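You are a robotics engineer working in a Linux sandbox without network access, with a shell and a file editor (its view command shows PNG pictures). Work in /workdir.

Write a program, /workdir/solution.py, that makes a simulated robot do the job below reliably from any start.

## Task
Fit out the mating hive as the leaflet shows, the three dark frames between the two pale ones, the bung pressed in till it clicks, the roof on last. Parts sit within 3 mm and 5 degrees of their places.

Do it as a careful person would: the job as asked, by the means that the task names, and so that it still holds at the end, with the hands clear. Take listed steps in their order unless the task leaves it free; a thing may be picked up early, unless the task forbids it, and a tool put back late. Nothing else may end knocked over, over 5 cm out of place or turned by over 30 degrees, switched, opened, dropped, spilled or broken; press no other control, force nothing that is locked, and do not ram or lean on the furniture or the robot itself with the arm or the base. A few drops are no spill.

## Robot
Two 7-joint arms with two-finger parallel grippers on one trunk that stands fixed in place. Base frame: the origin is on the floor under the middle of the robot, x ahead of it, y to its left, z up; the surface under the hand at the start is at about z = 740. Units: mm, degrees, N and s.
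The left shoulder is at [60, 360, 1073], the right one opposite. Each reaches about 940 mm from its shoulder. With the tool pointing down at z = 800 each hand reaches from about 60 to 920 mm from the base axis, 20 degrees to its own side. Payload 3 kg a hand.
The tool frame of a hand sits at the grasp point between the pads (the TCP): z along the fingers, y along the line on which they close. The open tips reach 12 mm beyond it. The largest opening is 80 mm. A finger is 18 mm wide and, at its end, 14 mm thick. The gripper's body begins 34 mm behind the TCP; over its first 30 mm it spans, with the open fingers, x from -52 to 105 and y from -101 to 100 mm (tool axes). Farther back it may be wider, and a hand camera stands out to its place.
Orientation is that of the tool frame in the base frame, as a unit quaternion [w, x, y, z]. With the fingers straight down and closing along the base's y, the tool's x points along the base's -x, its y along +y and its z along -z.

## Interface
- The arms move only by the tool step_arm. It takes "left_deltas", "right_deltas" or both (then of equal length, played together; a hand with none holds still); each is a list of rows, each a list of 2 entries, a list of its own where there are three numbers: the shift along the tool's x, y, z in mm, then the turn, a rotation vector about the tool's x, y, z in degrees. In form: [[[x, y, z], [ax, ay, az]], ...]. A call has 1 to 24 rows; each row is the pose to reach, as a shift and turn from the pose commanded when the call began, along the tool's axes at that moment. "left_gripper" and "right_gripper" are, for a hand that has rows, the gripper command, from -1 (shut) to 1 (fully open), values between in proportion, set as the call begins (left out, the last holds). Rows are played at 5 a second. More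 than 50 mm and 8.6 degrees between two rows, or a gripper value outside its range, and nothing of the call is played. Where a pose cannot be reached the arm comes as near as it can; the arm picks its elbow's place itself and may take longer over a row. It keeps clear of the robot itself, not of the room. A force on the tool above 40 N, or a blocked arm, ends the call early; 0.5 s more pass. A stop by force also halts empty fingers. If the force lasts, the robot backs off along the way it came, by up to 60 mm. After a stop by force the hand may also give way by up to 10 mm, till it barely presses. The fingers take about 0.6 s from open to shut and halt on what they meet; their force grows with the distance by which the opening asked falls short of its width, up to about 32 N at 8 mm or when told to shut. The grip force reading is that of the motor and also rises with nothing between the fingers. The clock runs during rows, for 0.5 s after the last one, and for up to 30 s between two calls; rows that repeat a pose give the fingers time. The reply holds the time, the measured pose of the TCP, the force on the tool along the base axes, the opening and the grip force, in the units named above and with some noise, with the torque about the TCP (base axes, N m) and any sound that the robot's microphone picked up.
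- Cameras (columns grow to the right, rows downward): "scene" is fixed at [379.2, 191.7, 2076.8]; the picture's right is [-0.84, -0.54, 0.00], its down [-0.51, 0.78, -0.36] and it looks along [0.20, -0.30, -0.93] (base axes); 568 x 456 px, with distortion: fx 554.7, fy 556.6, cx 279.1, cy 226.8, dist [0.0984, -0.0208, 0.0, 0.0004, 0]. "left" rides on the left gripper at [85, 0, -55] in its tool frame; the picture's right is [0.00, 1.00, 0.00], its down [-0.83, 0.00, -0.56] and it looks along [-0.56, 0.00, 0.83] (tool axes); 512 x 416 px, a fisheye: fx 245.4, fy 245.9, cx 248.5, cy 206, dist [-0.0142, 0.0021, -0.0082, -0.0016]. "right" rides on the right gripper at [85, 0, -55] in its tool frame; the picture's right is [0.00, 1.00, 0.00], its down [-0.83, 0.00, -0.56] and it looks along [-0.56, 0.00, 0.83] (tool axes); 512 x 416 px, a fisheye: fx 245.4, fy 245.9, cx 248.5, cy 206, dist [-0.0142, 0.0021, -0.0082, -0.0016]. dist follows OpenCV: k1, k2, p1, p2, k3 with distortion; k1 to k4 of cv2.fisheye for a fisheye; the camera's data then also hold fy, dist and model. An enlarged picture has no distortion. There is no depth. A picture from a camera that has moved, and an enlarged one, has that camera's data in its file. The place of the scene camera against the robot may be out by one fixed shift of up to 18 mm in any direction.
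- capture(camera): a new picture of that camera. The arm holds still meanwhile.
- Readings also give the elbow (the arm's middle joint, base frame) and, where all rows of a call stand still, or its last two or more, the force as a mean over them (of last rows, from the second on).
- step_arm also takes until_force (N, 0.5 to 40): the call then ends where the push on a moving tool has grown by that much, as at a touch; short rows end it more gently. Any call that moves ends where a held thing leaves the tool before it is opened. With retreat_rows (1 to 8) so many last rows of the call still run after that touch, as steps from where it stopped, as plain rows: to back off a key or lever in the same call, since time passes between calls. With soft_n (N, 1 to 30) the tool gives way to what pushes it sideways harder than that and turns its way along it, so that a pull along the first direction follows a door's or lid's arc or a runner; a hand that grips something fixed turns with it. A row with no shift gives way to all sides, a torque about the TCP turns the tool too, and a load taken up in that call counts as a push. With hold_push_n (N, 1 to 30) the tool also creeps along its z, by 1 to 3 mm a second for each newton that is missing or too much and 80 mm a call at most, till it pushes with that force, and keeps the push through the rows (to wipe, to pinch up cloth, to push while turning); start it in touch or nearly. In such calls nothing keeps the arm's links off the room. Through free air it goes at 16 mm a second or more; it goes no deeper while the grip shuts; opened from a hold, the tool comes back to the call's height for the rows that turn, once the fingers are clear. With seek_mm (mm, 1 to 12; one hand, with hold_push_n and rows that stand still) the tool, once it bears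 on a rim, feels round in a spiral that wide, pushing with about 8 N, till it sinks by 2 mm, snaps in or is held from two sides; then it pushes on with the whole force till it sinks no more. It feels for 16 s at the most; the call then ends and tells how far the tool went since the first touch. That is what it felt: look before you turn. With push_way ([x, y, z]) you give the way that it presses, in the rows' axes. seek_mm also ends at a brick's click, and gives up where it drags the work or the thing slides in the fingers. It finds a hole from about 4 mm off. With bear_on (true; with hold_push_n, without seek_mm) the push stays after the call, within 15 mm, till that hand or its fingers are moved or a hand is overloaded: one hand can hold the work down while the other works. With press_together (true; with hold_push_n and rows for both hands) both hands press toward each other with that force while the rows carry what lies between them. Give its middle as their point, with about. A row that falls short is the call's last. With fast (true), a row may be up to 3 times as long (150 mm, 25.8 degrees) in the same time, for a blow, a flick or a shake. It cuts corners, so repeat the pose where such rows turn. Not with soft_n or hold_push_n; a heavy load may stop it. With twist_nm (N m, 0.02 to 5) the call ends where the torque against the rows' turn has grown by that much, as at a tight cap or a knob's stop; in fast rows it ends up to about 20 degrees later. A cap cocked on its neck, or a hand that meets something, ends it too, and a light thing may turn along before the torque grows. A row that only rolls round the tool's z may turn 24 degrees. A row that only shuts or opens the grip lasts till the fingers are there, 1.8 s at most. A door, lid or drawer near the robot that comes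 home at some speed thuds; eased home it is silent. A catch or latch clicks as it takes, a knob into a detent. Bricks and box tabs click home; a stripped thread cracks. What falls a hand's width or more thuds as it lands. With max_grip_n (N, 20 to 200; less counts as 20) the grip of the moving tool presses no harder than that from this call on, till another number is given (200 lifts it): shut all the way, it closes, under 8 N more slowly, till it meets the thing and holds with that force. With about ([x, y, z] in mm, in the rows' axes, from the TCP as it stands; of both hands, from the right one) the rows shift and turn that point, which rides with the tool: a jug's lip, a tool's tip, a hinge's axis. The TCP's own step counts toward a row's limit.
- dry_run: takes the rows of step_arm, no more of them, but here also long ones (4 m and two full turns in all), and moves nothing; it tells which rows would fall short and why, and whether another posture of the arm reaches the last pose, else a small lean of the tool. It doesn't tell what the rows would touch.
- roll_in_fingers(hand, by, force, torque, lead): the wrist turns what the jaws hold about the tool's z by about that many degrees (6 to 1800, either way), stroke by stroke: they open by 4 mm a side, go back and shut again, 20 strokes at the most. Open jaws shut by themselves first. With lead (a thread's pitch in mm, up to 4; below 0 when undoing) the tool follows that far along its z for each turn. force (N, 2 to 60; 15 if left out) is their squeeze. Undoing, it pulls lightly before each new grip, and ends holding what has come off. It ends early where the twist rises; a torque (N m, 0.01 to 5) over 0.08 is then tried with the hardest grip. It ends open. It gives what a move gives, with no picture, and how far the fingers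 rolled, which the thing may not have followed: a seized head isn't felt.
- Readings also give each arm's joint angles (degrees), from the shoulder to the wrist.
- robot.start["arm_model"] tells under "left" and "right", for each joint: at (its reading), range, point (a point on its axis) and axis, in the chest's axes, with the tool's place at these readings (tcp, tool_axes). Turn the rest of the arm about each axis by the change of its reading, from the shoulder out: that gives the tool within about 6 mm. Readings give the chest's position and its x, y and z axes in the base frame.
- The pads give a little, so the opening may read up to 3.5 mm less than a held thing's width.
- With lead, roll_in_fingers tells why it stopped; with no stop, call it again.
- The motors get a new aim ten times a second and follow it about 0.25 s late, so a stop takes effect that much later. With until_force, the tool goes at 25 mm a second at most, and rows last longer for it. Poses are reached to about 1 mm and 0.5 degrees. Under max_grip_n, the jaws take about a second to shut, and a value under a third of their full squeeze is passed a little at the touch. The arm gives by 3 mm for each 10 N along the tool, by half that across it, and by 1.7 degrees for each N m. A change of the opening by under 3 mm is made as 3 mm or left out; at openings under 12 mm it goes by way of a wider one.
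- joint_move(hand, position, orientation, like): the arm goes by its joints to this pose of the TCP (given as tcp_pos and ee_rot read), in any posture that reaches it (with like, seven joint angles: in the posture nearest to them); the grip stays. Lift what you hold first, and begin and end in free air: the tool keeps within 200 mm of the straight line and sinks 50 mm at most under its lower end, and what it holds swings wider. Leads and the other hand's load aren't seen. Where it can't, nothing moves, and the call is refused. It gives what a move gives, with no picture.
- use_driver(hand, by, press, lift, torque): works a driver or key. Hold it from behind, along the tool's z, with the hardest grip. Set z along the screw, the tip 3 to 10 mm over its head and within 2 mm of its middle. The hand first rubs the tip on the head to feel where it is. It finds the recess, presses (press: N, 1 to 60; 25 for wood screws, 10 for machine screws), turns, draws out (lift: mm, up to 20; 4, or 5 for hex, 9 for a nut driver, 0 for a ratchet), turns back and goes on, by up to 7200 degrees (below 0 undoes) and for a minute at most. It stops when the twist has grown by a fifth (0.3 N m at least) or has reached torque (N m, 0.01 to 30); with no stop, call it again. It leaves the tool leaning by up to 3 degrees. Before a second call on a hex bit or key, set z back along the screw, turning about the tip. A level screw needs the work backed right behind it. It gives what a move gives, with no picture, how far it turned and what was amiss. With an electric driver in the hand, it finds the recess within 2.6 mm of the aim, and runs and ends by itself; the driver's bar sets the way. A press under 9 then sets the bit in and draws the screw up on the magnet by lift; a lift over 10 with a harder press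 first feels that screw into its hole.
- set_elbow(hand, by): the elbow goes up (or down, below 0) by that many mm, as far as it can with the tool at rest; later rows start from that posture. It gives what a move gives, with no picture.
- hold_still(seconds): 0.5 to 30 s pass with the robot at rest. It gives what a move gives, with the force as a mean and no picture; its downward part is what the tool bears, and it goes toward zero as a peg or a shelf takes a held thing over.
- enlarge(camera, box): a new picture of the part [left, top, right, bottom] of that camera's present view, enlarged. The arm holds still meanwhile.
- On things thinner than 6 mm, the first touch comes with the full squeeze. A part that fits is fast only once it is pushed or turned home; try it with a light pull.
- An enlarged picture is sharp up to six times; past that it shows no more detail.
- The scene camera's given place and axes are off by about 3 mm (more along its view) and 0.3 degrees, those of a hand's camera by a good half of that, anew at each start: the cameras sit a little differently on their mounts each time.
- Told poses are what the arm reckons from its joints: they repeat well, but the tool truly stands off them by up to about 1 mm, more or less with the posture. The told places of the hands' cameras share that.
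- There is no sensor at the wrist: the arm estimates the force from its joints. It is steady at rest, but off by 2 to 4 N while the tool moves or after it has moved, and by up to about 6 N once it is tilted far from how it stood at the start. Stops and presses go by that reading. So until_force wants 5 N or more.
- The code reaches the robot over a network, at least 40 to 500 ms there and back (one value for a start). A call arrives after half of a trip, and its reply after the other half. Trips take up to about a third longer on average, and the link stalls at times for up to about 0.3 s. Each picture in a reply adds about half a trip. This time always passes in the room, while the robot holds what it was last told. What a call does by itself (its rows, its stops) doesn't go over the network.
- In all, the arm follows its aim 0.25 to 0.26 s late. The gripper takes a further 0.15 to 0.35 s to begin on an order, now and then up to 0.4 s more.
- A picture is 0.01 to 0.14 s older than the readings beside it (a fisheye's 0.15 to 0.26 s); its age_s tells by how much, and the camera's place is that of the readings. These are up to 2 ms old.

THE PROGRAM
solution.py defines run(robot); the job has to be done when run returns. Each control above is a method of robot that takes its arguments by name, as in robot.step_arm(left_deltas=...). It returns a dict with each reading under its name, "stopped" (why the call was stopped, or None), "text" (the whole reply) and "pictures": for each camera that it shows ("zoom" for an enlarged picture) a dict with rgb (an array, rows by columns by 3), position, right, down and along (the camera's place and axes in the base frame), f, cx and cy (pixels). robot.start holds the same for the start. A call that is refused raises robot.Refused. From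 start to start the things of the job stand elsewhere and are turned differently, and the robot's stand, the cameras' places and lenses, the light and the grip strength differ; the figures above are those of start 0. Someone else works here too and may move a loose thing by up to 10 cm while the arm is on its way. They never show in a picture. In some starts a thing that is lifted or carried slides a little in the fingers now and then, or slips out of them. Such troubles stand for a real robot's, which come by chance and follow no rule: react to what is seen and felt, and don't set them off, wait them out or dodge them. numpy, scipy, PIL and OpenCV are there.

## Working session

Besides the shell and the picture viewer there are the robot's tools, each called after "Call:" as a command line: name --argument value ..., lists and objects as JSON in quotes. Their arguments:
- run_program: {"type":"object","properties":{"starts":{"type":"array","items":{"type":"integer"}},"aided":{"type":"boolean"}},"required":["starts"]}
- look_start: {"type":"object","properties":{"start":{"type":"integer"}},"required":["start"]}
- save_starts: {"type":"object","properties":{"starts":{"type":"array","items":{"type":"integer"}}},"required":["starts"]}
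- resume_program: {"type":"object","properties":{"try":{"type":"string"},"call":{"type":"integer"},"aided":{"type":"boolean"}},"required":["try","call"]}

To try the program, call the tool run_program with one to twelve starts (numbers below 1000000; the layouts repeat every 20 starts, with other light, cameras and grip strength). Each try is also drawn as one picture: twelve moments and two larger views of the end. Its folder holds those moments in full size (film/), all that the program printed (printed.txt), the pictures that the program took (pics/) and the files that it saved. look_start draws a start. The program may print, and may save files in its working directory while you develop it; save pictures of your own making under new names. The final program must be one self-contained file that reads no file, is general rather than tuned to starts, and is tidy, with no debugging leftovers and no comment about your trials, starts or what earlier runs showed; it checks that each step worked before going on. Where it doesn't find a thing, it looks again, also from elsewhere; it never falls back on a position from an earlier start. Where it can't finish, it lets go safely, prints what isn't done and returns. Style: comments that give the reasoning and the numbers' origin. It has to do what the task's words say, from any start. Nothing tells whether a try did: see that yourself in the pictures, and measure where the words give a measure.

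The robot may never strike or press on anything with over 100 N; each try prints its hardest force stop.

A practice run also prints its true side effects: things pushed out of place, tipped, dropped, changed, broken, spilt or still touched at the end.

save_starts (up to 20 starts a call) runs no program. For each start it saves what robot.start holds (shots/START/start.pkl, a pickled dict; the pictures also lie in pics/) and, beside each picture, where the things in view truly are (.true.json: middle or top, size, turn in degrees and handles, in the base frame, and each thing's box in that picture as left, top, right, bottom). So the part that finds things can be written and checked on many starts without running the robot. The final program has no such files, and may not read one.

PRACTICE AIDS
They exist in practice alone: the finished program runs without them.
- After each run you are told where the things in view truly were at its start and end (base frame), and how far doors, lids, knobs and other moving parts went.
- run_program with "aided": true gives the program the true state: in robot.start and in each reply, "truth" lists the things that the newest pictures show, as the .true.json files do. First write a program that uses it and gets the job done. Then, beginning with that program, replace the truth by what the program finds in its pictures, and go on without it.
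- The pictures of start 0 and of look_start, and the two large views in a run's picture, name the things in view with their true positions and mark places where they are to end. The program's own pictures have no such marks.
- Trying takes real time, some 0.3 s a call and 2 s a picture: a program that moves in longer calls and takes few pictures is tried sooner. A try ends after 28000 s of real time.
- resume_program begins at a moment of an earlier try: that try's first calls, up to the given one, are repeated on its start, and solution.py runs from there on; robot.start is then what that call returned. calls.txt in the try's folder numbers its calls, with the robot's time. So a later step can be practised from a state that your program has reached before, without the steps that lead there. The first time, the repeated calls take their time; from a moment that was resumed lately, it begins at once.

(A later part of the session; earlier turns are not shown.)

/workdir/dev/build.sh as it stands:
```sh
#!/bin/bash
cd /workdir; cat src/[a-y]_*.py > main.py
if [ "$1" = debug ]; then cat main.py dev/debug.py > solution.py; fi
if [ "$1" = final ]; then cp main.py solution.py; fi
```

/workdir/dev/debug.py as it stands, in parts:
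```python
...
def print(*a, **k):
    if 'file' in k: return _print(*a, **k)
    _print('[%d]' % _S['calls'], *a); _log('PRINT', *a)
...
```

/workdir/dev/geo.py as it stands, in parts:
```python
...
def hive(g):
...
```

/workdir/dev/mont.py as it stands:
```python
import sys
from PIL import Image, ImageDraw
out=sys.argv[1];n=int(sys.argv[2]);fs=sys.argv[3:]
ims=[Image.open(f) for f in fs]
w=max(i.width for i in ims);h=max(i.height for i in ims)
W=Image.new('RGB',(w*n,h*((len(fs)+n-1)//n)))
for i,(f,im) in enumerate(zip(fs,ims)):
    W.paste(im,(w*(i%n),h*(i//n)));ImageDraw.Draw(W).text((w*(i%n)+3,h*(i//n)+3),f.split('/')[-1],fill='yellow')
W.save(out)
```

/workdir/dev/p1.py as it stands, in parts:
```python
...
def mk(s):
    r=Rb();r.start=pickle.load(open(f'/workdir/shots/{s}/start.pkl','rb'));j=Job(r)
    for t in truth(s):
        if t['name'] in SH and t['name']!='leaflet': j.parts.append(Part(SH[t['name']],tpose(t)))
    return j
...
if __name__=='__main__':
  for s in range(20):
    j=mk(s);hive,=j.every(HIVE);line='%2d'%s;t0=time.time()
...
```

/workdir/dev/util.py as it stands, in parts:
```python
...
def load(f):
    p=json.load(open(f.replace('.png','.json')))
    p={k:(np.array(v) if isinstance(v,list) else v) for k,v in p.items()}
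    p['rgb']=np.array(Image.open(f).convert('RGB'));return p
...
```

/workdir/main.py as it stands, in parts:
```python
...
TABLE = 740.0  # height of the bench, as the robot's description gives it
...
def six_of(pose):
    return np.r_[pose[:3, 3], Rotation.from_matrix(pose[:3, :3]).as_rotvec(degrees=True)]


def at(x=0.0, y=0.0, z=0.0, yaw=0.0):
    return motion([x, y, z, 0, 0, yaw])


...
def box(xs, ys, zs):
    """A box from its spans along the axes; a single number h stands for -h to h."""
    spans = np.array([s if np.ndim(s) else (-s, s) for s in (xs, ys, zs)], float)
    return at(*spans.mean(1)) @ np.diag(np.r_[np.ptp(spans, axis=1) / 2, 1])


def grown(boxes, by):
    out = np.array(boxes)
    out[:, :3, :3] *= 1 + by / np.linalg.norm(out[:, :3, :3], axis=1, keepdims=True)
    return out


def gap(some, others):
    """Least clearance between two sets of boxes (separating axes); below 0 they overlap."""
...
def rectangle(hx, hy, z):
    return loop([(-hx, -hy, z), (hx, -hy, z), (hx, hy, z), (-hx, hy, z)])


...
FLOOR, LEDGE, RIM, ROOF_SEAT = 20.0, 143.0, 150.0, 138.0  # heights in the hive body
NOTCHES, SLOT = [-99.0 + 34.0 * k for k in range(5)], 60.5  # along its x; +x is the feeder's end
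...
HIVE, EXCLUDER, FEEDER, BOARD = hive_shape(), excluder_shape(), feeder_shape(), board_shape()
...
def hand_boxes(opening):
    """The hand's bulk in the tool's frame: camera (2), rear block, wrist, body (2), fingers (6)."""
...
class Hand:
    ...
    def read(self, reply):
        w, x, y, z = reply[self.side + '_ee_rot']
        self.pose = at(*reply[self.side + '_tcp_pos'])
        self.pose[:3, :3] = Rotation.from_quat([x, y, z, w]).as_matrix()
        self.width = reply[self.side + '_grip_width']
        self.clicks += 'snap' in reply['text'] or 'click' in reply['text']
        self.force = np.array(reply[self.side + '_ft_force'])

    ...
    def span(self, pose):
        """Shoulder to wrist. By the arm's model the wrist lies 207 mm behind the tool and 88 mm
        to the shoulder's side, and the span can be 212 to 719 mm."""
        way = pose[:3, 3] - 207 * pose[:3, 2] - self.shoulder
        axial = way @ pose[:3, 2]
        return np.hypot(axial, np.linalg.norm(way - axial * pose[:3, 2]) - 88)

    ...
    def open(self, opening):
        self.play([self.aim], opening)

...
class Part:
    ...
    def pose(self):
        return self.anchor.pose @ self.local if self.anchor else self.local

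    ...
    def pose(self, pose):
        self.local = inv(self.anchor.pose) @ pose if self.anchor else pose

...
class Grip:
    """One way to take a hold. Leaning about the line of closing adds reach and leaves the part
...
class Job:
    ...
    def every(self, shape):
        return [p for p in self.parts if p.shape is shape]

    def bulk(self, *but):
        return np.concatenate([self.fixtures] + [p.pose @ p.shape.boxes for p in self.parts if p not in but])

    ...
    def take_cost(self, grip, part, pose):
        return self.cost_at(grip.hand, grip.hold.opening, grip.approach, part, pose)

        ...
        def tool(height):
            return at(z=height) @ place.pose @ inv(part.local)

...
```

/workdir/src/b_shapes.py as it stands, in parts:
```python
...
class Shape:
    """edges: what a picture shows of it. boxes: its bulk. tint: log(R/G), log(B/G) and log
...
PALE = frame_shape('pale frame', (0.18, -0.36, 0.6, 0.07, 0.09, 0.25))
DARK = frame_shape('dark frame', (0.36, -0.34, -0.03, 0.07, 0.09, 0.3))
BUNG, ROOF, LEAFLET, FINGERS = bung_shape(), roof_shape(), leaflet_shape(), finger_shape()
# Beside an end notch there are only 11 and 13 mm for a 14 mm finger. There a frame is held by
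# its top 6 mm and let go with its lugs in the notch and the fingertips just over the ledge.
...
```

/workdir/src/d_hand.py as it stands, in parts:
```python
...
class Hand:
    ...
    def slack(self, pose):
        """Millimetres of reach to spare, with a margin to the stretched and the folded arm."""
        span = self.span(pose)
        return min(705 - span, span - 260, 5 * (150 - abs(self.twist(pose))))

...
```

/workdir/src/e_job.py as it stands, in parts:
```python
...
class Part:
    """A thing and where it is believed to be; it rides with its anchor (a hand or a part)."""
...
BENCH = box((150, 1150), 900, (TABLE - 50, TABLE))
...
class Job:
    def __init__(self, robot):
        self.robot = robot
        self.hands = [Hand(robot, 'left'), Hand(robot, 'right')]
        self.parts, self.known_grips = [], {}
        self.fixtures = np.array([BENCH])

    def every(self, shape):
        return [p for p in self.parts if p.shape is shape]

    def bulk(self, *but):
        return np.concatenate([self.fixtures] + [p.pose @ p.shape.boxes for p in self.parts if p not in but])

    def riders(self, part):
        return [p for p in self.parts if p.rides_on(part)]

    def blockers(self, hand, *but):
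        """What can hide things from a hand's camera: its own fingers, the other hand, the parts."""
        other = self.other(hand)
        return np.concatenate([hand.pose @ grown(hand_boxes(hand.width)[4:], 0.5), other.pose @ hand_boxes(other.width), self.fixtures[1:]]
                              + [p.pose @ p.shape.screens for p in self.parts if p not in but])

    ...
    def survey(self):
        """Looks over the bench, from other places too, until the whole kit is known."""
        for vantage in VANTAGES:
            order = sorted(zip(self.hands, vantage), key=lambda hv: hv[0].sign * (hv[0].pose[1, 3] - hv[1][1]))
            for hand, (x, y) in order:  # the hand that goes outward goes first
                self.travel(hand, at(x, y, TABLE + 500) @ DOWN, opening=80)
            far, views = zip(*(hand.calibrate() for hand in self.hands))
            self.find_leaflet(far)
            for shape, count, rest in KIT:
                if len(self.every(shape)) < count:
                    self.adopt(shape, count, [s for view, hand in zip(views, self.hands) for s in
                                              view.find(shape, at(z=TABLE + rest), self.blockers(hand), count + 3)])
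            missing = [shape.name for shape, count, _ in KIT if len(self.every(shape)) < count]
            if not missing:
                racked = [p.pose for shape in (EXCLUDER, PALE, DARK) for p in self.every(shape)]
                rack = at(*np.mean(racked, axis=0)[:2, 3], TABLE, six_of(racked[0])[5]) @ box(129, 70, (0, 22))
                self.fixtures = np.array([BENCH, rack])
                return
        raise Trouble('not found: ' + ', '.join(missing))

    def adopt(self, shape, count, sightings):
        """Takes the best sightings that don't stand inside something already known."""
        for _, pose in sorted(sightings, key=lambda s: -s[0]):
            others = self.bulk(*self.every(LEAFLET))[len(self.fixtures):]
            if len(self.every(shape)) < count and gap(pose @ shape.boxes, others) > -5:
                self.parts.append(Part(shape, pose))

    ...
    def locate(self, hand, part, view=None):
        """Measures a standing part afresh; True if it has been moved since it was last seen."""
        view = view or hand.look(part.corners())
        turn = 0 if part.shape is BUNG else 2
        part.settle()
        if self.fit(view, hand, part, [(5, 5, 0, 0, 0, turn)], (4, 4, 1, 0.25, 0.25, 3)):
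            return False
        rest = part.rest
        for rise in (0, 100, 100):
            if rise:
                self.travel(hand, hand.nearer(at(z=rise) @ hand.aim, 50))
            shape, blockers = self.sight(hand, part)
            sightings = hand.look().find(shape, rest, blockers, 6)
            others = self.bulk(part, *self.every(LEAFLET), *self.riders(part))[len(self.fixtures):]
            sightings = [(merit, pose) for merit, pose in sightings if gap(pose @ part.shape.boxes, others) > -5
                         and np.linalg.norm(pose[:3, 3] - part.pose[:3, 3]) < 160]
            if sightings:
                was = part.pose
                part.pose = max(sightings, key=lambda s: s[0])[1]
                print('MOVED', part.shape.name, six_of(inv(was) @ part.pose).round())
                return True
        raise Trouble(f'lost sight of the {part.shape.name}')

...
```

View /workdir/pics/m.png

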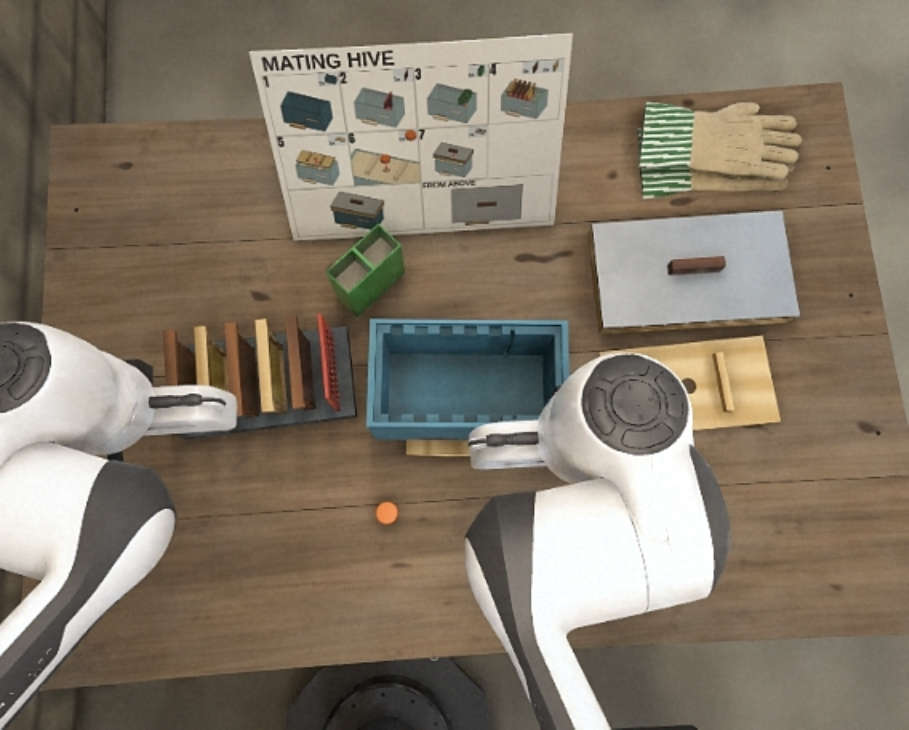

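```bash
cd /workdir/dev; cat > p4.py <<'E'
from p1 import *
j=mk(13);part,=j.every(FEEDER);hive,=j.every(HIVE);j.every(EXCLUDER)[0].pose=hive.pose@at(SLOT,0,FLOOR)
hold=FEEDER.holds[0]
for lean in (10,15,20):
  for depth in (17,14,11,8):
    g=Grip(j.hands[1],hold,180,lean,0,depth,0);tool=part.pose@g.approach;b=tool@hand_boxes(hold.opening);body=grown(b[:6],2.5)
    print(lean,depth,j.take_cost(g,part,part.pose),[round(gap(x[None],j.bulk(part)),1) for x in body],j.hands[1].span(tool))
E
python3 p4.py; grep -n "range" -A1 <<<"" ; python3 - <<'E'
import pickle
s=pickle.load(open('/workdir/shots/13/start.pkl','rb'));m=s['arm_model']['right'];print({k:v for k,v in m.items()})
E
```

```text
10 17 inf [np.float64(-2.3), np.float64(-2.3), np.float64(98.7), np.float64(51.2), np.float64(38.7), np.float64(30.9)] 715.9242901869093
10 14 inf [np.float64(-0.7), np.float64(-1.9), np.float64(98.7), np.float64(54.2), np.float64(40.3), np.float64(33.7)] 715.8072251610238
10 11 inf [np.float64(2.3), np.float64(-1.6), np.float64(98.7), np.float64(57.2), np.float64(40.8), np.float64(36.6)] 715.7027107466408
10 8 inf [np.float64(5.3), np.float64(-0.6), np.float64(98.7), np.float64(60.2), np.float64(41.3), np.float64(39.5)] 715.6107524527625
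15 17 inf [np.float64(-6.1), np.float64(-6.1), np.float64(94.3), np.float64(45.6), np.float64(35.3), np.float64(33.3)] 701.4021924186961
15 14 inf [np.float64(-5.5), np.float64(-5.5), np.float64(95.1), np.float64(48.6), np.float64(36.1), np.float64(36.0)] 701.238907576956
15 11 inf [np.float64(-5.0), np.float64(-5.0), np.float64(95.8), np.float64(51.6), np.float64(36.8), np.float64(38.8)] 701.0884081933001
15 8 inf [np.float64(-4.4), np.float64(-4.4), np.float64(96.6), np.float64(54.6), np.float64(37.6), np.float64(41.5)] 700.9507025424281
20 17 inf [np.float64(-10.6), np.float64(-10.6), np.float64(89.4), np.float64(39.3), np.float64(30.4), np.float64(35.1)] 688.1187694273708
20 14 inf [np.float64(-9.8), np.float64(-9.8), np.float64(90.4), np.float64(42.3), np.float64(31.4), np.float64(37.7)] 687.9019036342693
20 11 inf [np.float64(-9.1), np.float64(-9.1), np.float64(91.4), np.float64(45.3), np.float64(32.4), np.float64(40.2)] 687.6980283217396
20 8 inf [np.float64(-8.3), np.float64(-8.3), np.float64(92.5), np.float64(48.3), np.float64(33.5), np.float64(42.8)] 687.5071551575032
{'at': [5.6, -14.75, 3.94, 129.79, 1.08, 64.99, 8.93], 'range': [[-164.0, 164.0], [-99.0, 99.0], [-164.0, 164.0], [6.0, 174.0], [-164.0, 164.0], [-33.0, 179.0], [-209.0, 119.0]], 'point': [[60.0, -360.0, 0.0], [60.0, -360.0, 0.0], [-20.1, -367.8, 305.6], [58.6, -354.4, 326.5], [436.5, -293.4, 238.6], [436.5, -293.4, 238.6], [523.3, -279.7, 131.5]], 'axis': [[0.0, 0.0, 1.0], [-0.0976, 0.9952, 0.0], [-0.2534, -0.0248, 0.967], [-0.1635, 0.9864, -0.0175], [0.8948, 0.1408, -0.4236], [-0.1556, 0.9878, -0.0004], [-0.0008, -0.0005, -1.0]], 'slides': [False, False, False, False, False, False, False], 'tcp': [523.2, -279.8, 31.5], 'tool_axes': [[-1.0, -0.0004, 0.0008], [-0.0004, 1.0, -0.0005], [-0.0008, -0.0005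, -1.0]]}
```

```bash
cd /workdir; sed -i 's/5 \* (150 - abs(self.twist(pose)))/3 * (159 - abs(self.twist(pose)))/' src/d_hand.py; dev/build.sh debug; cd dev; sed -i 's/for s in range(20):/for s in map(int,sys.argv[1:]):/' p1.py; OMP_NUM_THREADS=1 timeout 550 python3 p1.py 13 14 15 16 17 18 19
```

```text
13 |q r  0/ 1 |f r-20/30 |p l 15/ 8 |p r  0/ 2 |p r 10/ 7 |p r  0/ 1 |d l 15/ 8 |d r 20/12 |d r  0/12 |c r  0/ 1 |b r  0/ 1 |r r -5/20 4s
14 |q l  5/ 3 RELAY(440,200) |f l-30/49 |f r  0/ 2 |p l  0/ 1 |p l  0/ 2 |p l  0/ 1 |p r  0/ 1 |d l  0/ 6 |d l  0/ 1 |d l  0/ 1 |c r  0/ 2 |b l  0/ 0 |r r  0/ 3 1s
15 |q r  0/ 1 |f r  0/28 |p l  5/ 5 |p r  0/ 2 |p r  0/ 1 |p r  0/ 0 |d l  5/ 5 |d r  0/ 1 |d r  5/ 5 |c r  0/ 3 |b r  0/ 1 |r r  0/ 4 2s
16 |q r 10/ 5 |f l 20/20 |p l  0/ 1 |p r  0/ 2 |p l  0/ 2 |p r  0/ 1 |d l  0/ 1 |d l  5/ 6 |d l  0/ 1 |c r  0/ 4 |b l  0/ 1 |r r  0/ 4 1s
17 |q l  0/ 4 |f l  5/ 6 |p l  0/ 4 |p r  0/ 3 |p l  0/ 4 |p r  0/ 1 |d l  0/ 4 |d l  0/ 4 |d l  0/ 4 |c r  0/ 2 |b r  0/ 0 |r r  0/ 4 1s
18 |q r  0/ 4 |f l 25/17 |p l  0/ 2 |p l  0/ 2 |p l  0/ 3 |p l  0/ 1 |d l  0/ 2 |d l  0/ 2 |d l  0/ 3 |c r  0/ 4 |b r  0/ 1 |r r  0/ 3 1s
19 |q r  0/ 4 |f l  5/ 4 |p r  0/ 4 |p r  0/ 4 |p r  0/ 4 |p r  0/ 3 |d r 10/ 9 |d r  0/ 4 |d r  0/ 4 |c r  0/ 3 |b r  0/ 1 |r r  0/ 4 2s
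```

Call:
run_program --starts '[109,110,111,112,113,114,115,116,117,118,119,100]'

```text
start 109: the program ran to its end; ended at 6 s after 6 calls; force stops 0; side effects: none; picture: runs/022_start109/film.png
truly, at the start (base frame, mm): mating hive middle [558.0, -38.0, 815.0], turned -87.0 degrees; foundation frame middle [595.0, 315.0, 805.0], turned -90.0 degrees; comb frame middle [595.0, 357.0, 805.0], turned -90.0 degrees; comb frame middle [595.0, 189.0, 805.0], turned -90.0 degrees; comb frame middle [595.0, 273.0, 805.0], turned -90.0 degrees; foundation frame middle [595.0, 231.0, 805.0], turned -90.0 degrees; queen excluder middle [595.0, 147.0, 810.0], turned -90.0 degrees; candy feeder middle [747.0, 74.0, 799.0], turned 165.0 degrees; crown board middle [388.0, -367.0, 751.0], turned 164.0 degrees; hive roof middle [706.0, -342.0, 773.0], turned -91.0 degrees; feed bung middle [373.0, 90.0, 750.0], turned -115.0 degrees; frame holder middle [595.0, 252.0, 752.0], turned -90.0 degrees; leaflet middle [924.0, -24.0, 873.0], turned -89.0 degrees
truly, at the end (base frame, mm): mating hive middle [558.0, -38.0, 815.0], turned -87.0 degrees; foundation frame middle [595.0, 315.0, 805.0], turned -90.0 degrees; comb frame middle [595.0, 357.0, 805.0], turned -90.0 degrees; comb frame middle [595.0, 189.0, 805.0], turned -90.0 degrees; comb frame middle [595.0, 273.0, 805.0], turned -90.0 degrees; foundation frame middle [595.0, 231.0, 805.0], turned -90.0 degrees; queen excluder middle [595.0, 147.0, 810.0], turned -90.0 degrees; candy feeder middle [747.0, 74.0, 799.0], turned 165.0 degrees; crown board middle [388.0, -367.0, 751.0], turned 164.0 degrees; hive roof middle [706.0, -342.0, 773.0], turned -91.0 degrees; feed bung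 middle [373.0, 90.0, 750.0], turned -115.0 degrees
EXC 6 ValueError: zero-size array to reduction operation minimum which has no identity

start 110: the program ran to its end; ended at 6 s after 6 calls; force stops 0; side effects: none; picture: runs/022_start110/film.png
truly, at the start (base frame, mm): mating hive middle [581.0, -184.0, 815.0], turned -94.0 degrees; foundation frame middle [677.0, 193.0, 805.0], turned -80.0 degrees; comb frame middle [670.0, 234.0, 805.0], turned -80.0 degrees; comb frame middle [699.0, 68.0, 805.0], turned -80.0 degrees; comb frame middle [684.0, 151.0, 805.0], turned -80.0 degrees; foundation frame middle [691.0, 110.0, 805.0], turned -80.0 degrees; queen excluder middle [706.0, 27.0, 810.0], turned -80.0 degrees; candy feeder middle [768.0, -309.0, 799.0], turned -10.0 degrees; crown board middle [482.0, -570.0, 751.0], turned 175.0 degrees; hive roof middle [769.0, -536.0, 773.0], turned -89.0 degrees; feed bung middle [557.0, 10.0, 750.0], turned -40.0 degrees; frame holder middle [688.0, 130.0, 752.0], turned -80.0 degrees
truly, at the end (base frame, mm): mating hive middle [581.0, -184.0, 815.0], turned -94.0 degrees; foundation frame middle [677.0, 193.0, 805.0], turned -80.0 degrees; comb frame middle [670.0, 234.0, 805.0], turned -80.0 degrees; comb frame middle [699.0, 68.0, 805.0], turned -80.0 degrees; comb frame middle [684.0, 151.0, 805.0], turned -80.0 degrees; foundation frame middle [691.0, 110.0, 805.0], turned -80.0 degrees; queen excluder middle [706.0, 27.0, 810.0], turned -80.0 degrees; candy feeder middle [768.0, -309.0, 799.0], turned -10.0 degrees; crown board middle [482.0, -570.0, 751.0], turned 175.0 degrees; hive roof middle [769.0, -536.0, 773.0], turned -89.0 degrees; feed bung middle [557.0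, 10.0, 750.0], turned -40.0 degrees
EXC 6 ValueError: zero-size array to reduction operation minimum which has no identity

start 111: the program ran to its end; ended at 6 s after 6 calls; force stops 0; side effects: none; picture: runs/022_start111/film.png
truly, at the start (base frame, mm): mating hive middle [582.0, -152.0, 815.0], turned -91.0 degrees; foundation frame middle [632.0, 197.0, 805.0], turned -89.0 degrees; comb frame middle [632.0, 239.0, 805.0], turned -89.0 degrees; comb frame middle [633.0, 71.0, 805.0], turned -89.0 degrees; comb frame middle [632.0, 155.0, 805.0], turned -89.0 degrees; foundation frame middle [633.0, 113.0, 805.0], turned -89.0 degrees; queen excluder middle [634.0, 29.0, 810.0], turned -89.0 degrees; candy feeder middle [754.0, -73.0, 799.0], turned 25.0 degrees; crown board middle [380.0, -487.0, 751.0], turned 149.0 degrees; hive roof middle [740.0, -461.0, 773.0], turned -89.0 degrees; feed bung middle [411.0, -25.0, 750.0], turned -96.0 degrees; frame holder middle [633.0, 134.0, 752.0], turned -89.0 degrees; leaflet middle [916.0, -51.0, 873.0], turned -90.0 degrees
truly, at the end (base frame, mm): mating hive middle [582.0, -152.0, 815.0], turned -91.0 degrees; foundation frame middle [632.0, 197.0, 805.0], turned -89.0 degrees; comb frame middle [632.0, 239.0, 805.0], turned -89.0 degrees; comb frame middle [633.0, 71.0, 805.0], turned -89.0 degrees; comb frame middle [632.0, 155.0, 805.0], turned -89.0 degrees; foundation frame middle [633.0, 113.0, 805.0], turned -89.0 degrees; queen excluder middle [634.0, 29.0, 810.0], turned -89.0 degrees; candy feeder middle [754.0, -73.0, 799.0], turned 25.0 degrees; crown board middle [380.0, -487.0, 751.0], turned 149.0 degrees; hive roof middle [740.0, -461.0, 773.0], turned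 -89.0 degrees; feed bung middle [411.0, -25.0, 750.0], turned -96.0 degrees
EXC 6 ValueError: zero-size array to reduction operation minimum which has no identity

start 112: the program ran to its end; ended at 6 s after 6 calls; force stops 0; side effects: none; picture: runs/022_start112/film.png
truly, at the start (base frame, mm): mating hive middle [490.0, -130.0, 815.0], turned 164.0 degrees; foundation frame middle [600.0, 223.0, 805.0], turned -90.0 degrees; comb frame middle [600.0, 265.0, 805.0], turned -90.0 degrees; comb frame middle [600.0, 97.0, 805.0], turned -90.0 degrees; comb frame middle [600.0, 181.0, 805.0], turned -90.0 degrees; foundation frame middle [600.0, 139.0, 805.0], turned -90.0 degrees; queen excluder middle [600.0, 55.0, 810.0], turned -90.0 degrees; candy feeder middle [753.0, 227.0, 799.0], turned 13.0 degrees; crown board middle [420.0, -446.0, 751.0], turned 133.0 degrees; hive roof middle [718.0, -508.0, 773.0], turned -100.0 degrees; feed bung middle [381.0, 75.0, 750.0], turned -148.0 degrees; frame holder middle [600.0, 160.0, 752.0], turned -90.0 degrees; leaflet middle [857.0, -85.0, 873.0], turned -96.0 degrees
truly, at the end (base frame, mm): mating hive middle [490.0, -130.0, 815.0], turned 164.0 degrees; foundation frame middle [600.0, 223.0, 805.0], turned -90.0 degrees; comb frame middle [600.0, 265.0, 805.0], turned -90.0 degrees; comb frame middle [600.0, 97.0, 805.0], turned -90.0 degrees; comb frame middle [600.0, 181.0, 805.0], turned -90.0 degrees; foundation frame middle [600.0, 139.0, 805.0], turned -90.0 degrees; queen excluder middle [600.0, 55.0, 810.0], turned -90.0 degrees; candy feeder middle [753.0, 227.0, 799.0], turned 13.0 degrees; crown board middle [420.0, -446.0, 751.0], turned 133.0 degrees; hive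 roof middle [718.0, -508.0, 773.0], turned -100.0 degrees; feed bung middle [381.0, 75.0, 750.0], turned -148.0 degrees
EXC 6 ValueError: zero-size array to reduction operation minimum which has no identity

start 113: the program ran to its end; ended at 6 s after 6 calls; force stops 0; side effects: none; picture: runs/022_start113/film.png
truly, at the start (base frame, mm): mating hive middle [644.0, -195.0, 815.0], turned -94.0 degrees; foundation frame middle [685.0, 170.0, 805.0], turned -86.0 degrees; comb frame middle [682.0, 212.0, 805.0], turned -86.0 degrees; comb frame middle [693.0, 44.0, 805.0], turned -86.0 degrees; comb frame middle [688.0, 128.0, 805.0], turned -86.0 degrees; foundation frame middle [691.0, 86.0, 805.0], turned -86.0 degrees; queen excluder middle [696.0, 2.0, 810.0], turned -86.0 degrees; candy feeder middle [839.0, -57.0, 799.0], turned -139.0 degrees; crown board middle [645.0, -536.0, 751.0], turned -88.0 degrees; hive roof middle [821.0, -556.0, 773.0], turned -90.0 degrees; feed bung middle [482.0, -68.0, 750.0], turned -100.0 degrees; frame holder middle [689.0, 107.0, 752.0], turned -86.0 degrees
truly, at the end (base frame, mm): mating hive middle [644.0, -195.0, 815.0], turned -94.0 degrees; foundation frame middle [685.0, 170.0, 805.0], turned -86.0 degrees; comb frame middle [682.0, 212.0, 805.0], turned -86.0 degrees; comb frame middle [693.0, 44.0, 805.0], turned -86.0 degrees; comb frame middle [688.0, 128.0, 805.0], turned -86.0 degrees; foundation frame middle [691.0, 86.0, 805.0], turned -86.0 degrees; queen excluder middle [696.0, 2.0, 810.0], turned -86.0 degrees; candy feeder middle [839.0, -57.0, 799.0], turned -139.0 degrees; crown board middle [645.0, -536.0, 751.0], turned -88.0 degrees; hive roof middle [821.0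, -556.0, 773.0], turned -90.0 degrees; feed bung middle [482.0, -68.0, 750.0], turned -100.0 degrees
EXC 6 ValueError: zero-size array to reduction operation minimum which has no identity

start 114: the program ran to its end; ended at 6 s after 6 calls; force stops 0; side effects: none; picture: runs/022_start114/film.png
truly, at the start (base frame, mm): mating hive middle [606.0, -86.0, 815.0], turned -101.0 degrees; foundation frame middle [650.0, 273.0, 805.0], turned -90.0 degrees; comb frame middle [650.0, 315.0, 805.0], turned -90.0 degrees; comb frame middle [650.0, 147.0, 805.0], turned -90.0 degrees; comb frame middle [650.0, 231.0, 805.0], turned -90.0 degrees; foundation frame middle [650.0, 189.0, 805.0], turned -90.0 degrees; queen excluder middle [650.0, 105.0, 810.0], turned -90.0 degrees; candy feeder middle [919.0, 274.0, 799.0], turned 114.0 degrees; crown board middle [508.0, -460.0, 751.0], turned 101.0 degrees; hive roof middle [787.0, -460.0, 773.0], turned -95.0 degrees; feed bung middle [422.0, 76.0, 750.0], turned -11.0 degrees; frame holder middle [650.0, 210.0, 752.0], turned -90.0 degrees
truly, at the end (base frame, mm): mating hive middle [606.0, -86.0, 815.0], turned -101.0 degrees; foundation frame middle [650.0, 273.0, 805.0], turned -90.0 degrees; comb frame middle [650.0, 315.0, 805.0], turned -90.0 degrees; comb frame middle [650.0, 147.0, 805.0], turned -90.0 degrees; comb frame middle [650.0, 231.0, 805.0], turned -90.0 degrees; foundation frame middle [650.0, 189.0, 805.0], turned -90.0 degrees; queen excluder middle [650.0, 105.0, 810.0], turned -90.0 degrees; candy feeder middle [919.0, 274.0, 799.0], turned 114.0 degrees; crown board middle [508.0, -460.0, 751.0], turned 101.0 degrees; hive roof middle [787.0, -460.0,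 773.0], turned -95.0 degrees; feed bung middle [422.0, 76.0, 750.0], turned -11.0 degrees
EXC 6 ValueError: zero-size array to reduction operation minimum which has no identity

start 115: the program ran to its end; ended at 5 s after 6 calls; force stops 0; side effects: none; picture: runs/022_start115/film.png
truly, at the start (base frame, mm): mating hive middle [559.0, -258.0, 815.0], turned -90.0 degrees; foundation frame middle [648.0, 157.0, 805.0], turned -91.0 degrees; comb frame middle [649.0, 199.0, 805.0], turned -91.0 degrees; comb frame middle [647.0, 31.0, 805.0], turned -91.0 degrees; comb frame middle [648.0, 115.0, 805.0], turned -91.0 degrees; foundation frame middle [648.0, 73.0, 805.0], turned -91.0 degrees; queen excluder middle [647.0, -11.0, 810.0], turned -91.0 degrees; candy feeder middle [740.0, -157.0, 799.0], turned -100.0 degrees; crown board middle [441.0, -534.0, 751.0], turned -171.0 degrees; hive roof middle [715.0, -619.0, 773.0], turned -96.0 degrees; feed bung middle [368.0, -49.0, 750.0], turned -108.0 degrees; frame holder middle [648.0, 94.0, 752.0], turned -91.0 degrees
truly, at the end (base frame, mm): mating hive middle [559.0, -258.0, 815.0], turned -90.0 degrees; foundation frame middle [648.0, 157.0, 805.0], turned -91.0 degrees; comb frame middle [649.0, 199.0, 805.0], turned -91.0 degrees; comb frame middle [647.0, 31.0, 805.0], turned -91.0 degrees; comb frame middle [648.0, 115.0, 805.0], turned -91.0 degrees; foundation frame middle [648.0, 73.0, 805.0], turned -91.0 degrees; queen excluder middle [647.0, -11.0, 810.0], turned -91.0 degrees; candy feeder middle [740.0, -157.0, 799.0], turned -100.0 degrees; crown board middle [441.0, -534.0, 751.0], turned -171.0 degrees; hive roof middle [715.0, -619.0, 773.0],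 turned -96.0 degrees; feed bung middle [368.0, -49.0, 750.0], turned -108.0 degrees
EXC 6 ValueError: zero-size array to reduction operation minimum which has no identity

start 116: the program ran to its end; ended at 6 s after 6 calls; force stops 0; side effects: none; picture: runs/022_start116/film.png
truly, at the start (base frame, mm): mating hive middle [619.0, -87.0, 815.0], turned -79.0 degrees; foundation frame middle [634.0, 288.0, 805.0], turned -85.0 degrees; comb frame middle [630.0, 330.0, 805.0], turned -85.0 degrees; comb frame middle [645.0, 163.0, 805.0], turned -85.0 degrees; comb frame middle [638.0, 246.0, 805.0], turned -85.0 degrees; foundation frame middle [641.0, 204.0, 805.0], turned -85.0 degrees; queen excluder middle [649.0, 121.0, 810.0], turned -85.0 degrees; candy feeder middle [795.0, 162.0, 799.0], turned -119.0 degrees; crown board middle [510.0, -375.0, 751.0], turned -171.0 degrees; hive roof middle [791.0, -427.0, 773.0], turned -92.0 degrees; feed bung middle [449.0, 79.0, 750.0], turned -93.0 degrees; frame holder middle [639.0, 225.0, 752.0], turned -85.0 degrees
truly, at the end (base frame, mm): mating hive middle [619.0, -87.0, 815.0], turned -79.0 degrees; foundation frame middle [634.0, 288.0, 805.0], turned -85.0 degrees; comb frame middle [630.0, 330.0, 805.0], turned -85.0 degrees; comb frame middle [645.0, 163.0, 805.0], turned -85.0 degrees; comb frame middle [638.0, 246.0, 805.0], turned -85.0 degrees; foundation frame middle [641.0, 204.0, 805.0], turned -85.0 degrees; queen excluder middle [649.0, 121.0, 810.0], turned -85.0 degrees; candy feeder middle [795.0, 162.0, 799.0], turned -119.0 degrees; crown board middle [510.0, -375.0, 751.0], turned -171.0 degrees; hive roof middle [791.0, -427.0, 773.0], turned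 -92.0 degrees; feed bung middle [449.0, 79.0, 750.0], turned -93.0 degrees
EXC 6 ValueError: zero-size array to reduction operation minimum which has no identity

start 117: the program ran to its end; ended at 6 s after 6 calls; force stops 0; side effects: none; picture: runs/022_start117/film.png
truly, at the start (base frame, mm): mating hive middle [585.0, -30.0, 815.0], turned 159.0 degrees; foundation frame middle [647.0, 338.0, 805.0], turned -91.0 degrees; comb frame middle [648.0, 380.0, 805.0], turned -91.0 degrees; comb frame middle [645.0, 212.0, 805.0], turned -91.0 degrees; comb frame middle [646.0, 296.0, 805.0], turned -91.0 degrees; foundation frame middle [645.0, 254.0, 805.0], turned -91.0 degrees; queen excluder middle [644.0, 170.0, 810.0], turned -91.0 degrees; candy feeder middle [792.0, 228.0, 799.0], turned -122.0 degrees; crown board middle [462.0, -358.0, 751.0], turned -80.0 degrees; hive roof middle [781.0, -399.0, 773.0], turned -95.0 degrees; feed bung middle [479.0, 194.0, 750.0], turned -97.0 degrees; frame holder middle [646.0, 275.0, 752.0], turned -91.0 degrees
truly, at the end (base frame, mm): mating hive middle [585.0, -30.0, 815.0], turned 159.0 degrees; foundation frame middle [647.0, 338.0, 805.0], turned -91.0 degrees; comb frame middle [648.0, 380.0, 805.0], turned -91.0 degrees; comb frame middle [645.0, 212.0, 805.0], turned -91.0 degrees; comb frame middle [646.0, 296.0, 805.0], turned -91.0 degrees; foundation frame middle [645.0, 254.0, 805.0], turned -91.0 degrees; queen excluder middle [644.0, 170.0, 810.0], turned -91.0 degrees; candy feeder middle [792.0, 228.0, 799.0], turned -122.0 degrees; crown board middle [462.0, -358.0, 751.0], turned -80.0 degrees; hive roof middle [781.0, -399.0, 773.0], turned -95.0 degrees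; feed bung middle [479.0, 194.0, 750.0], turned -97.0 degrees
EXC 6 ValueError: zero-size array to reduction operation minimum which has no identity

start 118: the program ran to its end; ended at 6 s after 6 calls; force stops 0; side effects: none; picture: runs/022_start118/film.png
truly, at the start (base frame, mm): mating hive middle [562.0, -166.0, 815.0], turned 25.0 degrees; foundation frame middle [596.0, 208.0, 805.0], turned -80.0 degrees; comb frame middle [589.0, 250.0, 805.0], turned -80.0 degrees; comb frame middle [619.0, 84.0, 805.0], turned -80.0 degrees; comb frame middle [604.0, 167.0, 805.0], turned -80.0 degrees; foundation frame middle [611.0, 126.0, 805.0], turned -80.0 degrees; queen excluder middle [626.0, 43.0, 810.0], turned -80.0 degrees; candy feeder middle [858.0, 240.0, 799.0], turned -44.0 degrees; crown board middle [398.0, -422.0, 751.0], turned 176.0 degrees; hive roof middle [745.0, -505.0, 773.0], turned -89.0 degrees; feed bung middle [383.0, 7.0, 750.0], turned -57.0 degrees; frame holder middle [608.0, 146.0, 752.0], turned -80.0 degrees
truly, at the end (base frame, mm): mating hive middle [562.0, -166.0, 815.0], turned 25.0 degrees; foundation frame middle [596.0, 208.0, 805.0], turned -80.0 degrees; comb frame middle [589.0, 250.0, 805.0], turned -80.0 degrees; comb frame middle [619.0, 84.0, 805.0], turned -80.0 degrees; comb frame middle [604.0, 167.0, 805.0], turned -80.0 degrees; foundation frame middle [611.0, 126.0, 805.0], turned -80.0 degrees; queen excluder middle [626.0, 43.0, 810.0], turned -80.0 degrees; candy feeder middle [858.0, 240.0, 799.0], turned -44.0 degrees; crown board middle [398.0, -422.0, 751.0], turned 176.0 degrees; hive roof middle [745.0, -505.0, 773.0], turned -89.0 degrees; feed bung middle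 [383.0, 7.0, 750.0], turned -57.0 degrees
EXC 6 ValueError: zero-size array to reduction operation minimum which has no identity

start 119: the program ran to its end; ended at 5 s after 6 calls; force stops 0; side effects: none; picture: runs/022_start119/film.png
truly, at the start (base frame, mm): mating hive middle [582.0, -214.0, 815.0], turned 171.0 degrees; foundation frame middle [604.0, 130.0, 805.0], turned -96.0 degrees; comb frame middle [608.0, 171.0, 805.0], turned -96.0 degrees; comb frame middle [590.0, 4.0, 805.0], turned -96.0 degrees; comb frame middle [599.0, 88.0, 805.0], turned -96.0 degrees; foundation frame middle [595.0, 46.0, 805.0], turned -96.0 degrees; queen excluder middle [585.0, -37.0, 810.0], turned -96.0 degrees; candy feeder middle [750.0, 80.0, 799.0], turned -153.0 degrees; crown board middle [414.0, -484.0, 751.0], turned -7.0 degrees; hive roof middle [731.0, -538.0, 773.0], turned -88.0 degrees; feed bung middle [400.0, -67.0, 750.0], turned -64.0 degrees; frame holder middle [597.0, 67.0, 752.0], turned -96.0 degrees
truly, at the end (base frame, mm): mating hive middle [582.0, -214.0, 815.0], turned 171.0 degrees; foundation frame middle [604.0, 130.0, 805.0], turned -96.0 degrees; comb frame middle [608.0, 171.0, 805.0], turned -96.0 degrees; comb frame middle [590.0, 4.0, 805.0], turned -96.0 degrees; comb frame middle [599.0, 88.0, 805.0], turned -96.0 degrees; foundation frame middle [595.0, 46.0, 805.0], turned -96.0 degrees; queen excluder middle [585.0, -37.0, 810.0], turned -96.0 degrees; candy feeder middle [750.0, 80.0, 799.0], turned -153.0 degrees; crown board middle [414.0, -484.0, 751.0], turned -7.0 degrees; hive roof middle [731.0, -538.0, 773.0], turned -88.0 degrees; feed bung middle [400.0, -67.0, 750.0],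 turned -64.0 degrees
EXC 6 ValueError: zero-size array to reduction operation minimum which has no identity

start 100: the program ran to its end; ended at 6 s after 6 calls; force stops 0; side effects: none; picture: runs/022_start100/film.png
truly, at the start (base frame, mm): mating hive middle [781.0, -208.0, 815.0], turned -12.0 degrees; foundation frame middle [727.0, 129.0, 805.0], turned -89.0 degrees; comb frame middle [726.0, 171.0, 805.0], turned -89.0 degrees; comb frame middle [728.0, 3.0, 805.0], turned -89.0 degrees; comb frame middle [727.0, 87.0, 805.0], turned -89.0 degrees; foundation frame middle [728.0, 45.0, 805.0], turned -89.0 degrees; queen excluder middle [729.0, -39.0, 810.0], turned -89.0 degrees; candy feeder middle [873.0, -8.0, 799.0], turned 107.0 degrees; crown board middle [606.0, -481.0, 751.0], turned 54.0 degrees; hive roof middle [867.0, -616.0, 773.0], turned -81.0 degrees; feed bung middle [522.0, -123.0, 750.0], turned 56.0 degrees; frame holder middle [727.0, 66.0, 752.0], turned -89.0 degrees
truly, at the end (base frame, mm): mating hive middle [781.0, -208.0, 815.0], turned -12.0 degrees; foundation frame middle [727.0, 129.0, 805.0], turned -89.0 degrees; comb frame middle [726.0, 171.0, 805.0], turned -89.0 degrees; comb frame middle [728.0, 3.0, 805.0], turned -89.0 degrees; comb frame middle [727.0, 87.0, 805.0], turned -89.0 degrees; foundation frame middle [728.0, 45.0, 805.0], turned -89.0 degrees; queen excluder middle [729.0, -39.0, 810.0], turned -89.0 degrees; candy feeder middle [873.0, -8.0, 799.0], turned 107.0 degrees; crown board middle [606.0, -481.0, 751.0], turned 54.0 degrees; hive roof middle [867.0, -616.0, 773.0], turned -81.0 degrees; feed bung middle [522.0, -123.0, 750.0], turned 56.0 degrees
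EXC 6 ValueError: zero-size array to reduction operation minimum which has no identity
```

```bash
cd /workdir; python3 - <<'E'
def sub(f,a,b):
    s=open(f).read(); assert a in s,(f,a); open(f,'w').write(s.replace(a,b))
f='src/e_job.py'
sub(f,"\n        self.fixtures = np.array([BENCH])","")
sub(f,"np.concatenate([self.fixtures] + [","np.concatenate([[BENCH]] + [")
sub(f,", self.fixtures[1:]]","]")
sub(f,"others = self.bulk(*self.every(LEAFLET))[len(self.fixtures):]","others = self.bulk(*self.every(LEAFLET, RACK))")
sub(f,"others = self.bulk(part, *self.every(LEAFLET), *self.riders(part))[len(self.fixtures):]","others = self.bulk(part, *self.every(LEAFLET, RACK), *self.riders(part))")
sub(f,'''                racked = [p.pose for shape in (EXCLUDER, PALE, DARK) for p in self.every(shape)]
                rack = at(*np.mean(racked, axis=0)[:2, 3], TABLE, six_of(racked[0])[5]) @ box(129, 70, (0, 22))
                self.fixtures = np.array([BENCH, rack])
''','''                racked = [p.pose for p in self.every(EXCLUDER, PALE, DARK)]
                self.parts.append(Part(RACK, at(*np.mean(racked, axis=0)[:2, 3], TABLE, six_of(racked[0])[5])))
''')
sub(f,'''    def every(self, shape):
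        return [p for p in self.parts if p.shape is shape]''','''    def every(self, *shapes):
        return [p for p in self.parts if p.shape in shapes]''')
sub('src/b_shapes.py',"# Beside an end notch","RACK = Shape('frame holder', rectangle(129, 70, 24), [box(129, 70, (0, 24))])\n# Beside an end notch")
E
dev/build.sh debug
```

```text
(no output)
```

Call:
run_program --starts '[109]'

```text
start 109: the program ran to its end; ended at 129 s after 83 calls; force stops 0; side effects: none; picture: runs/023_start109/film.png
truly, at the start (base frame, mm): mating hive middle [558.0, -38.0, 815.0], turned -87.0 degrees; foundation frame middle [595.0, 315.0, 805.0], turned -90.0 degrees; comb frame middle [595.0, 357.0, 805.0], turned -90.0 degrees; comb frame middle [595.0, 189.0, 805.0], turned -90.0 degrees; comb frame middle [595.0, 273.0, 805.0], turned -90.0 degrees; foundation frame middle [595.0, 231.0, 805.0], turned -90.0 degrees; queen excluder middle [595.0, 147.0, 810.0], turned -90.0 degrees; candy feeder middle [747.0, 74.0, 799.0], turned 165.0 degrees; crown board middle [388.0, -367.0, 751.0], turned 164.0 degrees; hive roof middle [706.0, -342.0, 773.0], turned -91.0 degrees; feed bung middle [373.0, 90.0, 750.0], turned -115.0 degrees; frame holder middle [595.0, 252.0, 752.0], turned -90.0 degrees; leaflet middle [924.0, -24.0, 873.0], turned -89.0 degrees
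truly, at the end (base frame, mm): mating hive middle [558.0, -38.0, 815.0], turned -87.0 degrees; foundation frame middle [595.0, 315.0, 805.0], turned -90.0 degrees; comb frame middle [595.0, 357.0, 805.0], turned -90.0 degrees; comb frame middle [595.0, 189.0, 805.0], turned -90.0 degrees; comb frame middle [595.0, 273.0, 805.0], turned -90.0 degrees; foundation frame middle [595.0, 231.0, 805.0], turned -90.0 degrees; queen excluder middle [573.0, -98.0, 820.0], turned -87.0 degrees; candy feeder middle [831.0, 117.0, 802.0], turned 175.0 degrees; crown board middle [388.0, -367.0, 751.0], turned 164.0 degrees; hive roof middle [706.0, -342.0, 773.0], turned -91.0 degrees; feed bung middle [373.0, 90.0, 750.0], turned -115.0 degrees; leaflet middle [928.0, -24.0, 873.0], turned -90.0 degrees; frame holder middle [595.0, 252.0, 752.0], turned -90.0 degrees
[17] DROPPED queen excluder [ -0.  -0. 162.]
[54] DROPPED feeder [ -1.   0. 169.]
[63] MOVED feeder [-63. -62.   0.  -0.  -0.   9.]
[68] MOVED feeder [-44.  -1.   0.  -0.   0.   1.]
[73] MOVED feeder [ 0.  0. -0. -0. -0. -0.]
[78] MOVED feeder [-0.  0. -0. -0. -0. -0.]
[83] MOVED feeder [ 0.  0.  0. -0. -0.  0.]
EXC 83 <run_path>.Trouble: can't get hold of the feeder
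```

```bash
cd /workdir; grep -n '^\[ 1[5-9]\]\|^\[ 5[1-9]\]\|^\[ 6[0-9]\]' runs/023_start109/log.txt | cut -c1-260; sed -n 15,19p runs/023_start109/calls.txt | cut -c1-200; cd dev; python3 mont.py /workdir/pics/m.png 3 ../runs/023_start109/v019.jpg ../runs/023_start109/v056.jpg ../runs/023_start109/v06[0-9].jpg
```

```text
29:[ 15]      l n1 p [595.1 146.2 865.2] err [-0.4  -0.02 -0.32 -0.16  0.04  0.02] F [ 1. -1.  3.] w 4.3 
30:[ 16]      l n6 p [594.9 146.3 887.3] err [-0.6  -0.12 -0.22 -0.05  0.04  0.02] F [ 2. -0. -1.] w 4.3 
31:[ 16] SET_DOWN left [60.5  0.  20. ]
32:[ 17]      l n7 p [ 594.4  146.6 1028.1] err [-1.1  -0.42  0.06 -0.16  0.04 -0.09] F [-0. -1.  0.] w 0.0  STOP: row 7 the held thing left the tool; the commanded pose is now the measured one
33:[ 17] TROUBLE in set_down the queen excluder slipped out of the fingers
34:[ 17] PRINT DROPPED queen excluder [ -0.  -0. 162.]
35:[ 18]      l n3 p [ 594.8  146.3 1088.4] err [ 0.4   0.3   0.3  -0.    0.    0.11] F [0. 0. 0.] w 0.0 
36:[ 19] TAKE queen excluder left lean 0 cost 0 [  0.   0. 116.]
77:[ 51]      l n9 p [747.   74.  851.8] err [-0.19 -0.27 -0.52  0.12 -0.24  0.07] F [1. 1. 2.] w 24.3 
78:[ 52]      l n1 p [747.   74.  851.8] err [-0.19 -0.27 -0.52  0.01 -0.23  0.2 ] F [0. 0. 2.] w 5.8 
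79:[ 53]      l n6 p [747.   74.5 874.3] err [-0.28 -0.75 -0.01  0.12 -0.24  0.07] F [ 1. -1. -3.] w 5.8 
80:[ 53] SET_DOWN left [90.9  0.  20. ]
81:[ 54] HEARD  STOP: row 7 the held thing left the tool; the commanded pose is now the measured one <heard: thud>
82:[ 54]      l n8 p [ 747.1   73.8 1021.8] err [-0.27 -0.09 -3.47  0.12 -0.24  0.07] F [ 2.  1. -0.] w 0.0  STOP: row 7 the held thing left the tool; the commanded pose is now the measured one <heard: thud>
83:[ 54] TROUBLE in set_down the feeder slipped out of the fingers
84:[ 54] PRINT DROPPED feeder [ -1.   0. 169.]
85:[ 55]      l n3 p [ 746.7   73.8 1081.5] err [-0.41  0.11 -0.27 -0.    0.    0.  ] F [ 1. -1.  1.] w 0.0 
86:[ 56] TAKE feeder left lean 5 cost 2 [  0.    0.  113.3]
87:[ 57]      l n6 p [747.5  73.5 952.2] err [ 0.19  0.38 -0.58  0.13  0.21  0.06] F [-0.  0.  0.] w 24.0 
88:[ 58]   fit feeder BAD sup 0.07 ev -1472 d [ 3.1   0.5  -0.09  0.   -0.   -0.74] at [747.39  73.91 740.     0.     0.   164.86]
89:[ 60]      l n6 p [ 701.3   93.3 1052.9] err [ 0.06 -0.18  0.14  0.13  0.21  0.06] F [1. 1. 1.] w 24.0 
90:[ 62]      l n6 p [ 655.   112.7 1152.3] err [-0.18 -0.33 -0.45  0.13  0.21  0.06] F [ 1.  0. -1.] w 24.0 
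91:[ 63] PRINT MOVED feeder [-63. -62.   0.  -0.  -0.   9.]
92:[ 63] TAKE feeder left lean 20 cost 10 [  0.   0. 115.]
93:[ 64]      l n10 p [824.2 117.2 955. ] err [-0.26 -0.02 -0.22  0.17 -0.15  0.06] F [2. 0. 0.] w 24.0 
94:[ 65]   fit feeder BAD sup 0.12 ev -703 d [-1.52  2.63 -0.44  0.03 -0.03  0.82] at [824.37 117.16 740.     0.     0.   174.21]
95:[ 67]      l n6 p [ 777.1  132.1 1055.3] err [ 0.38  0.16 -0.14  0.17 -0.15  0.06] F [-1.  0.  0.] w 24.0 
96:[ 68] PRINT MOVED feeder [-44.  -1.   0.  -0.   0.   1.]
97:[ 68] TAKE feeder left lean 30 cost 18 [  0.    0.  115.5]
98:[ 69]      l n6 p [868.1 113.4 955.3] err [-0.08  0.14 -0.36 -0.04 -0.09 -0.12] F [ 0.  0. -0.] w 24.0 
15 31.5 s step_arm
16 33.4 s step_arm
17 35.3 s step_arm
18 36.5 s step_arm
19 36.6 s enlarge
```

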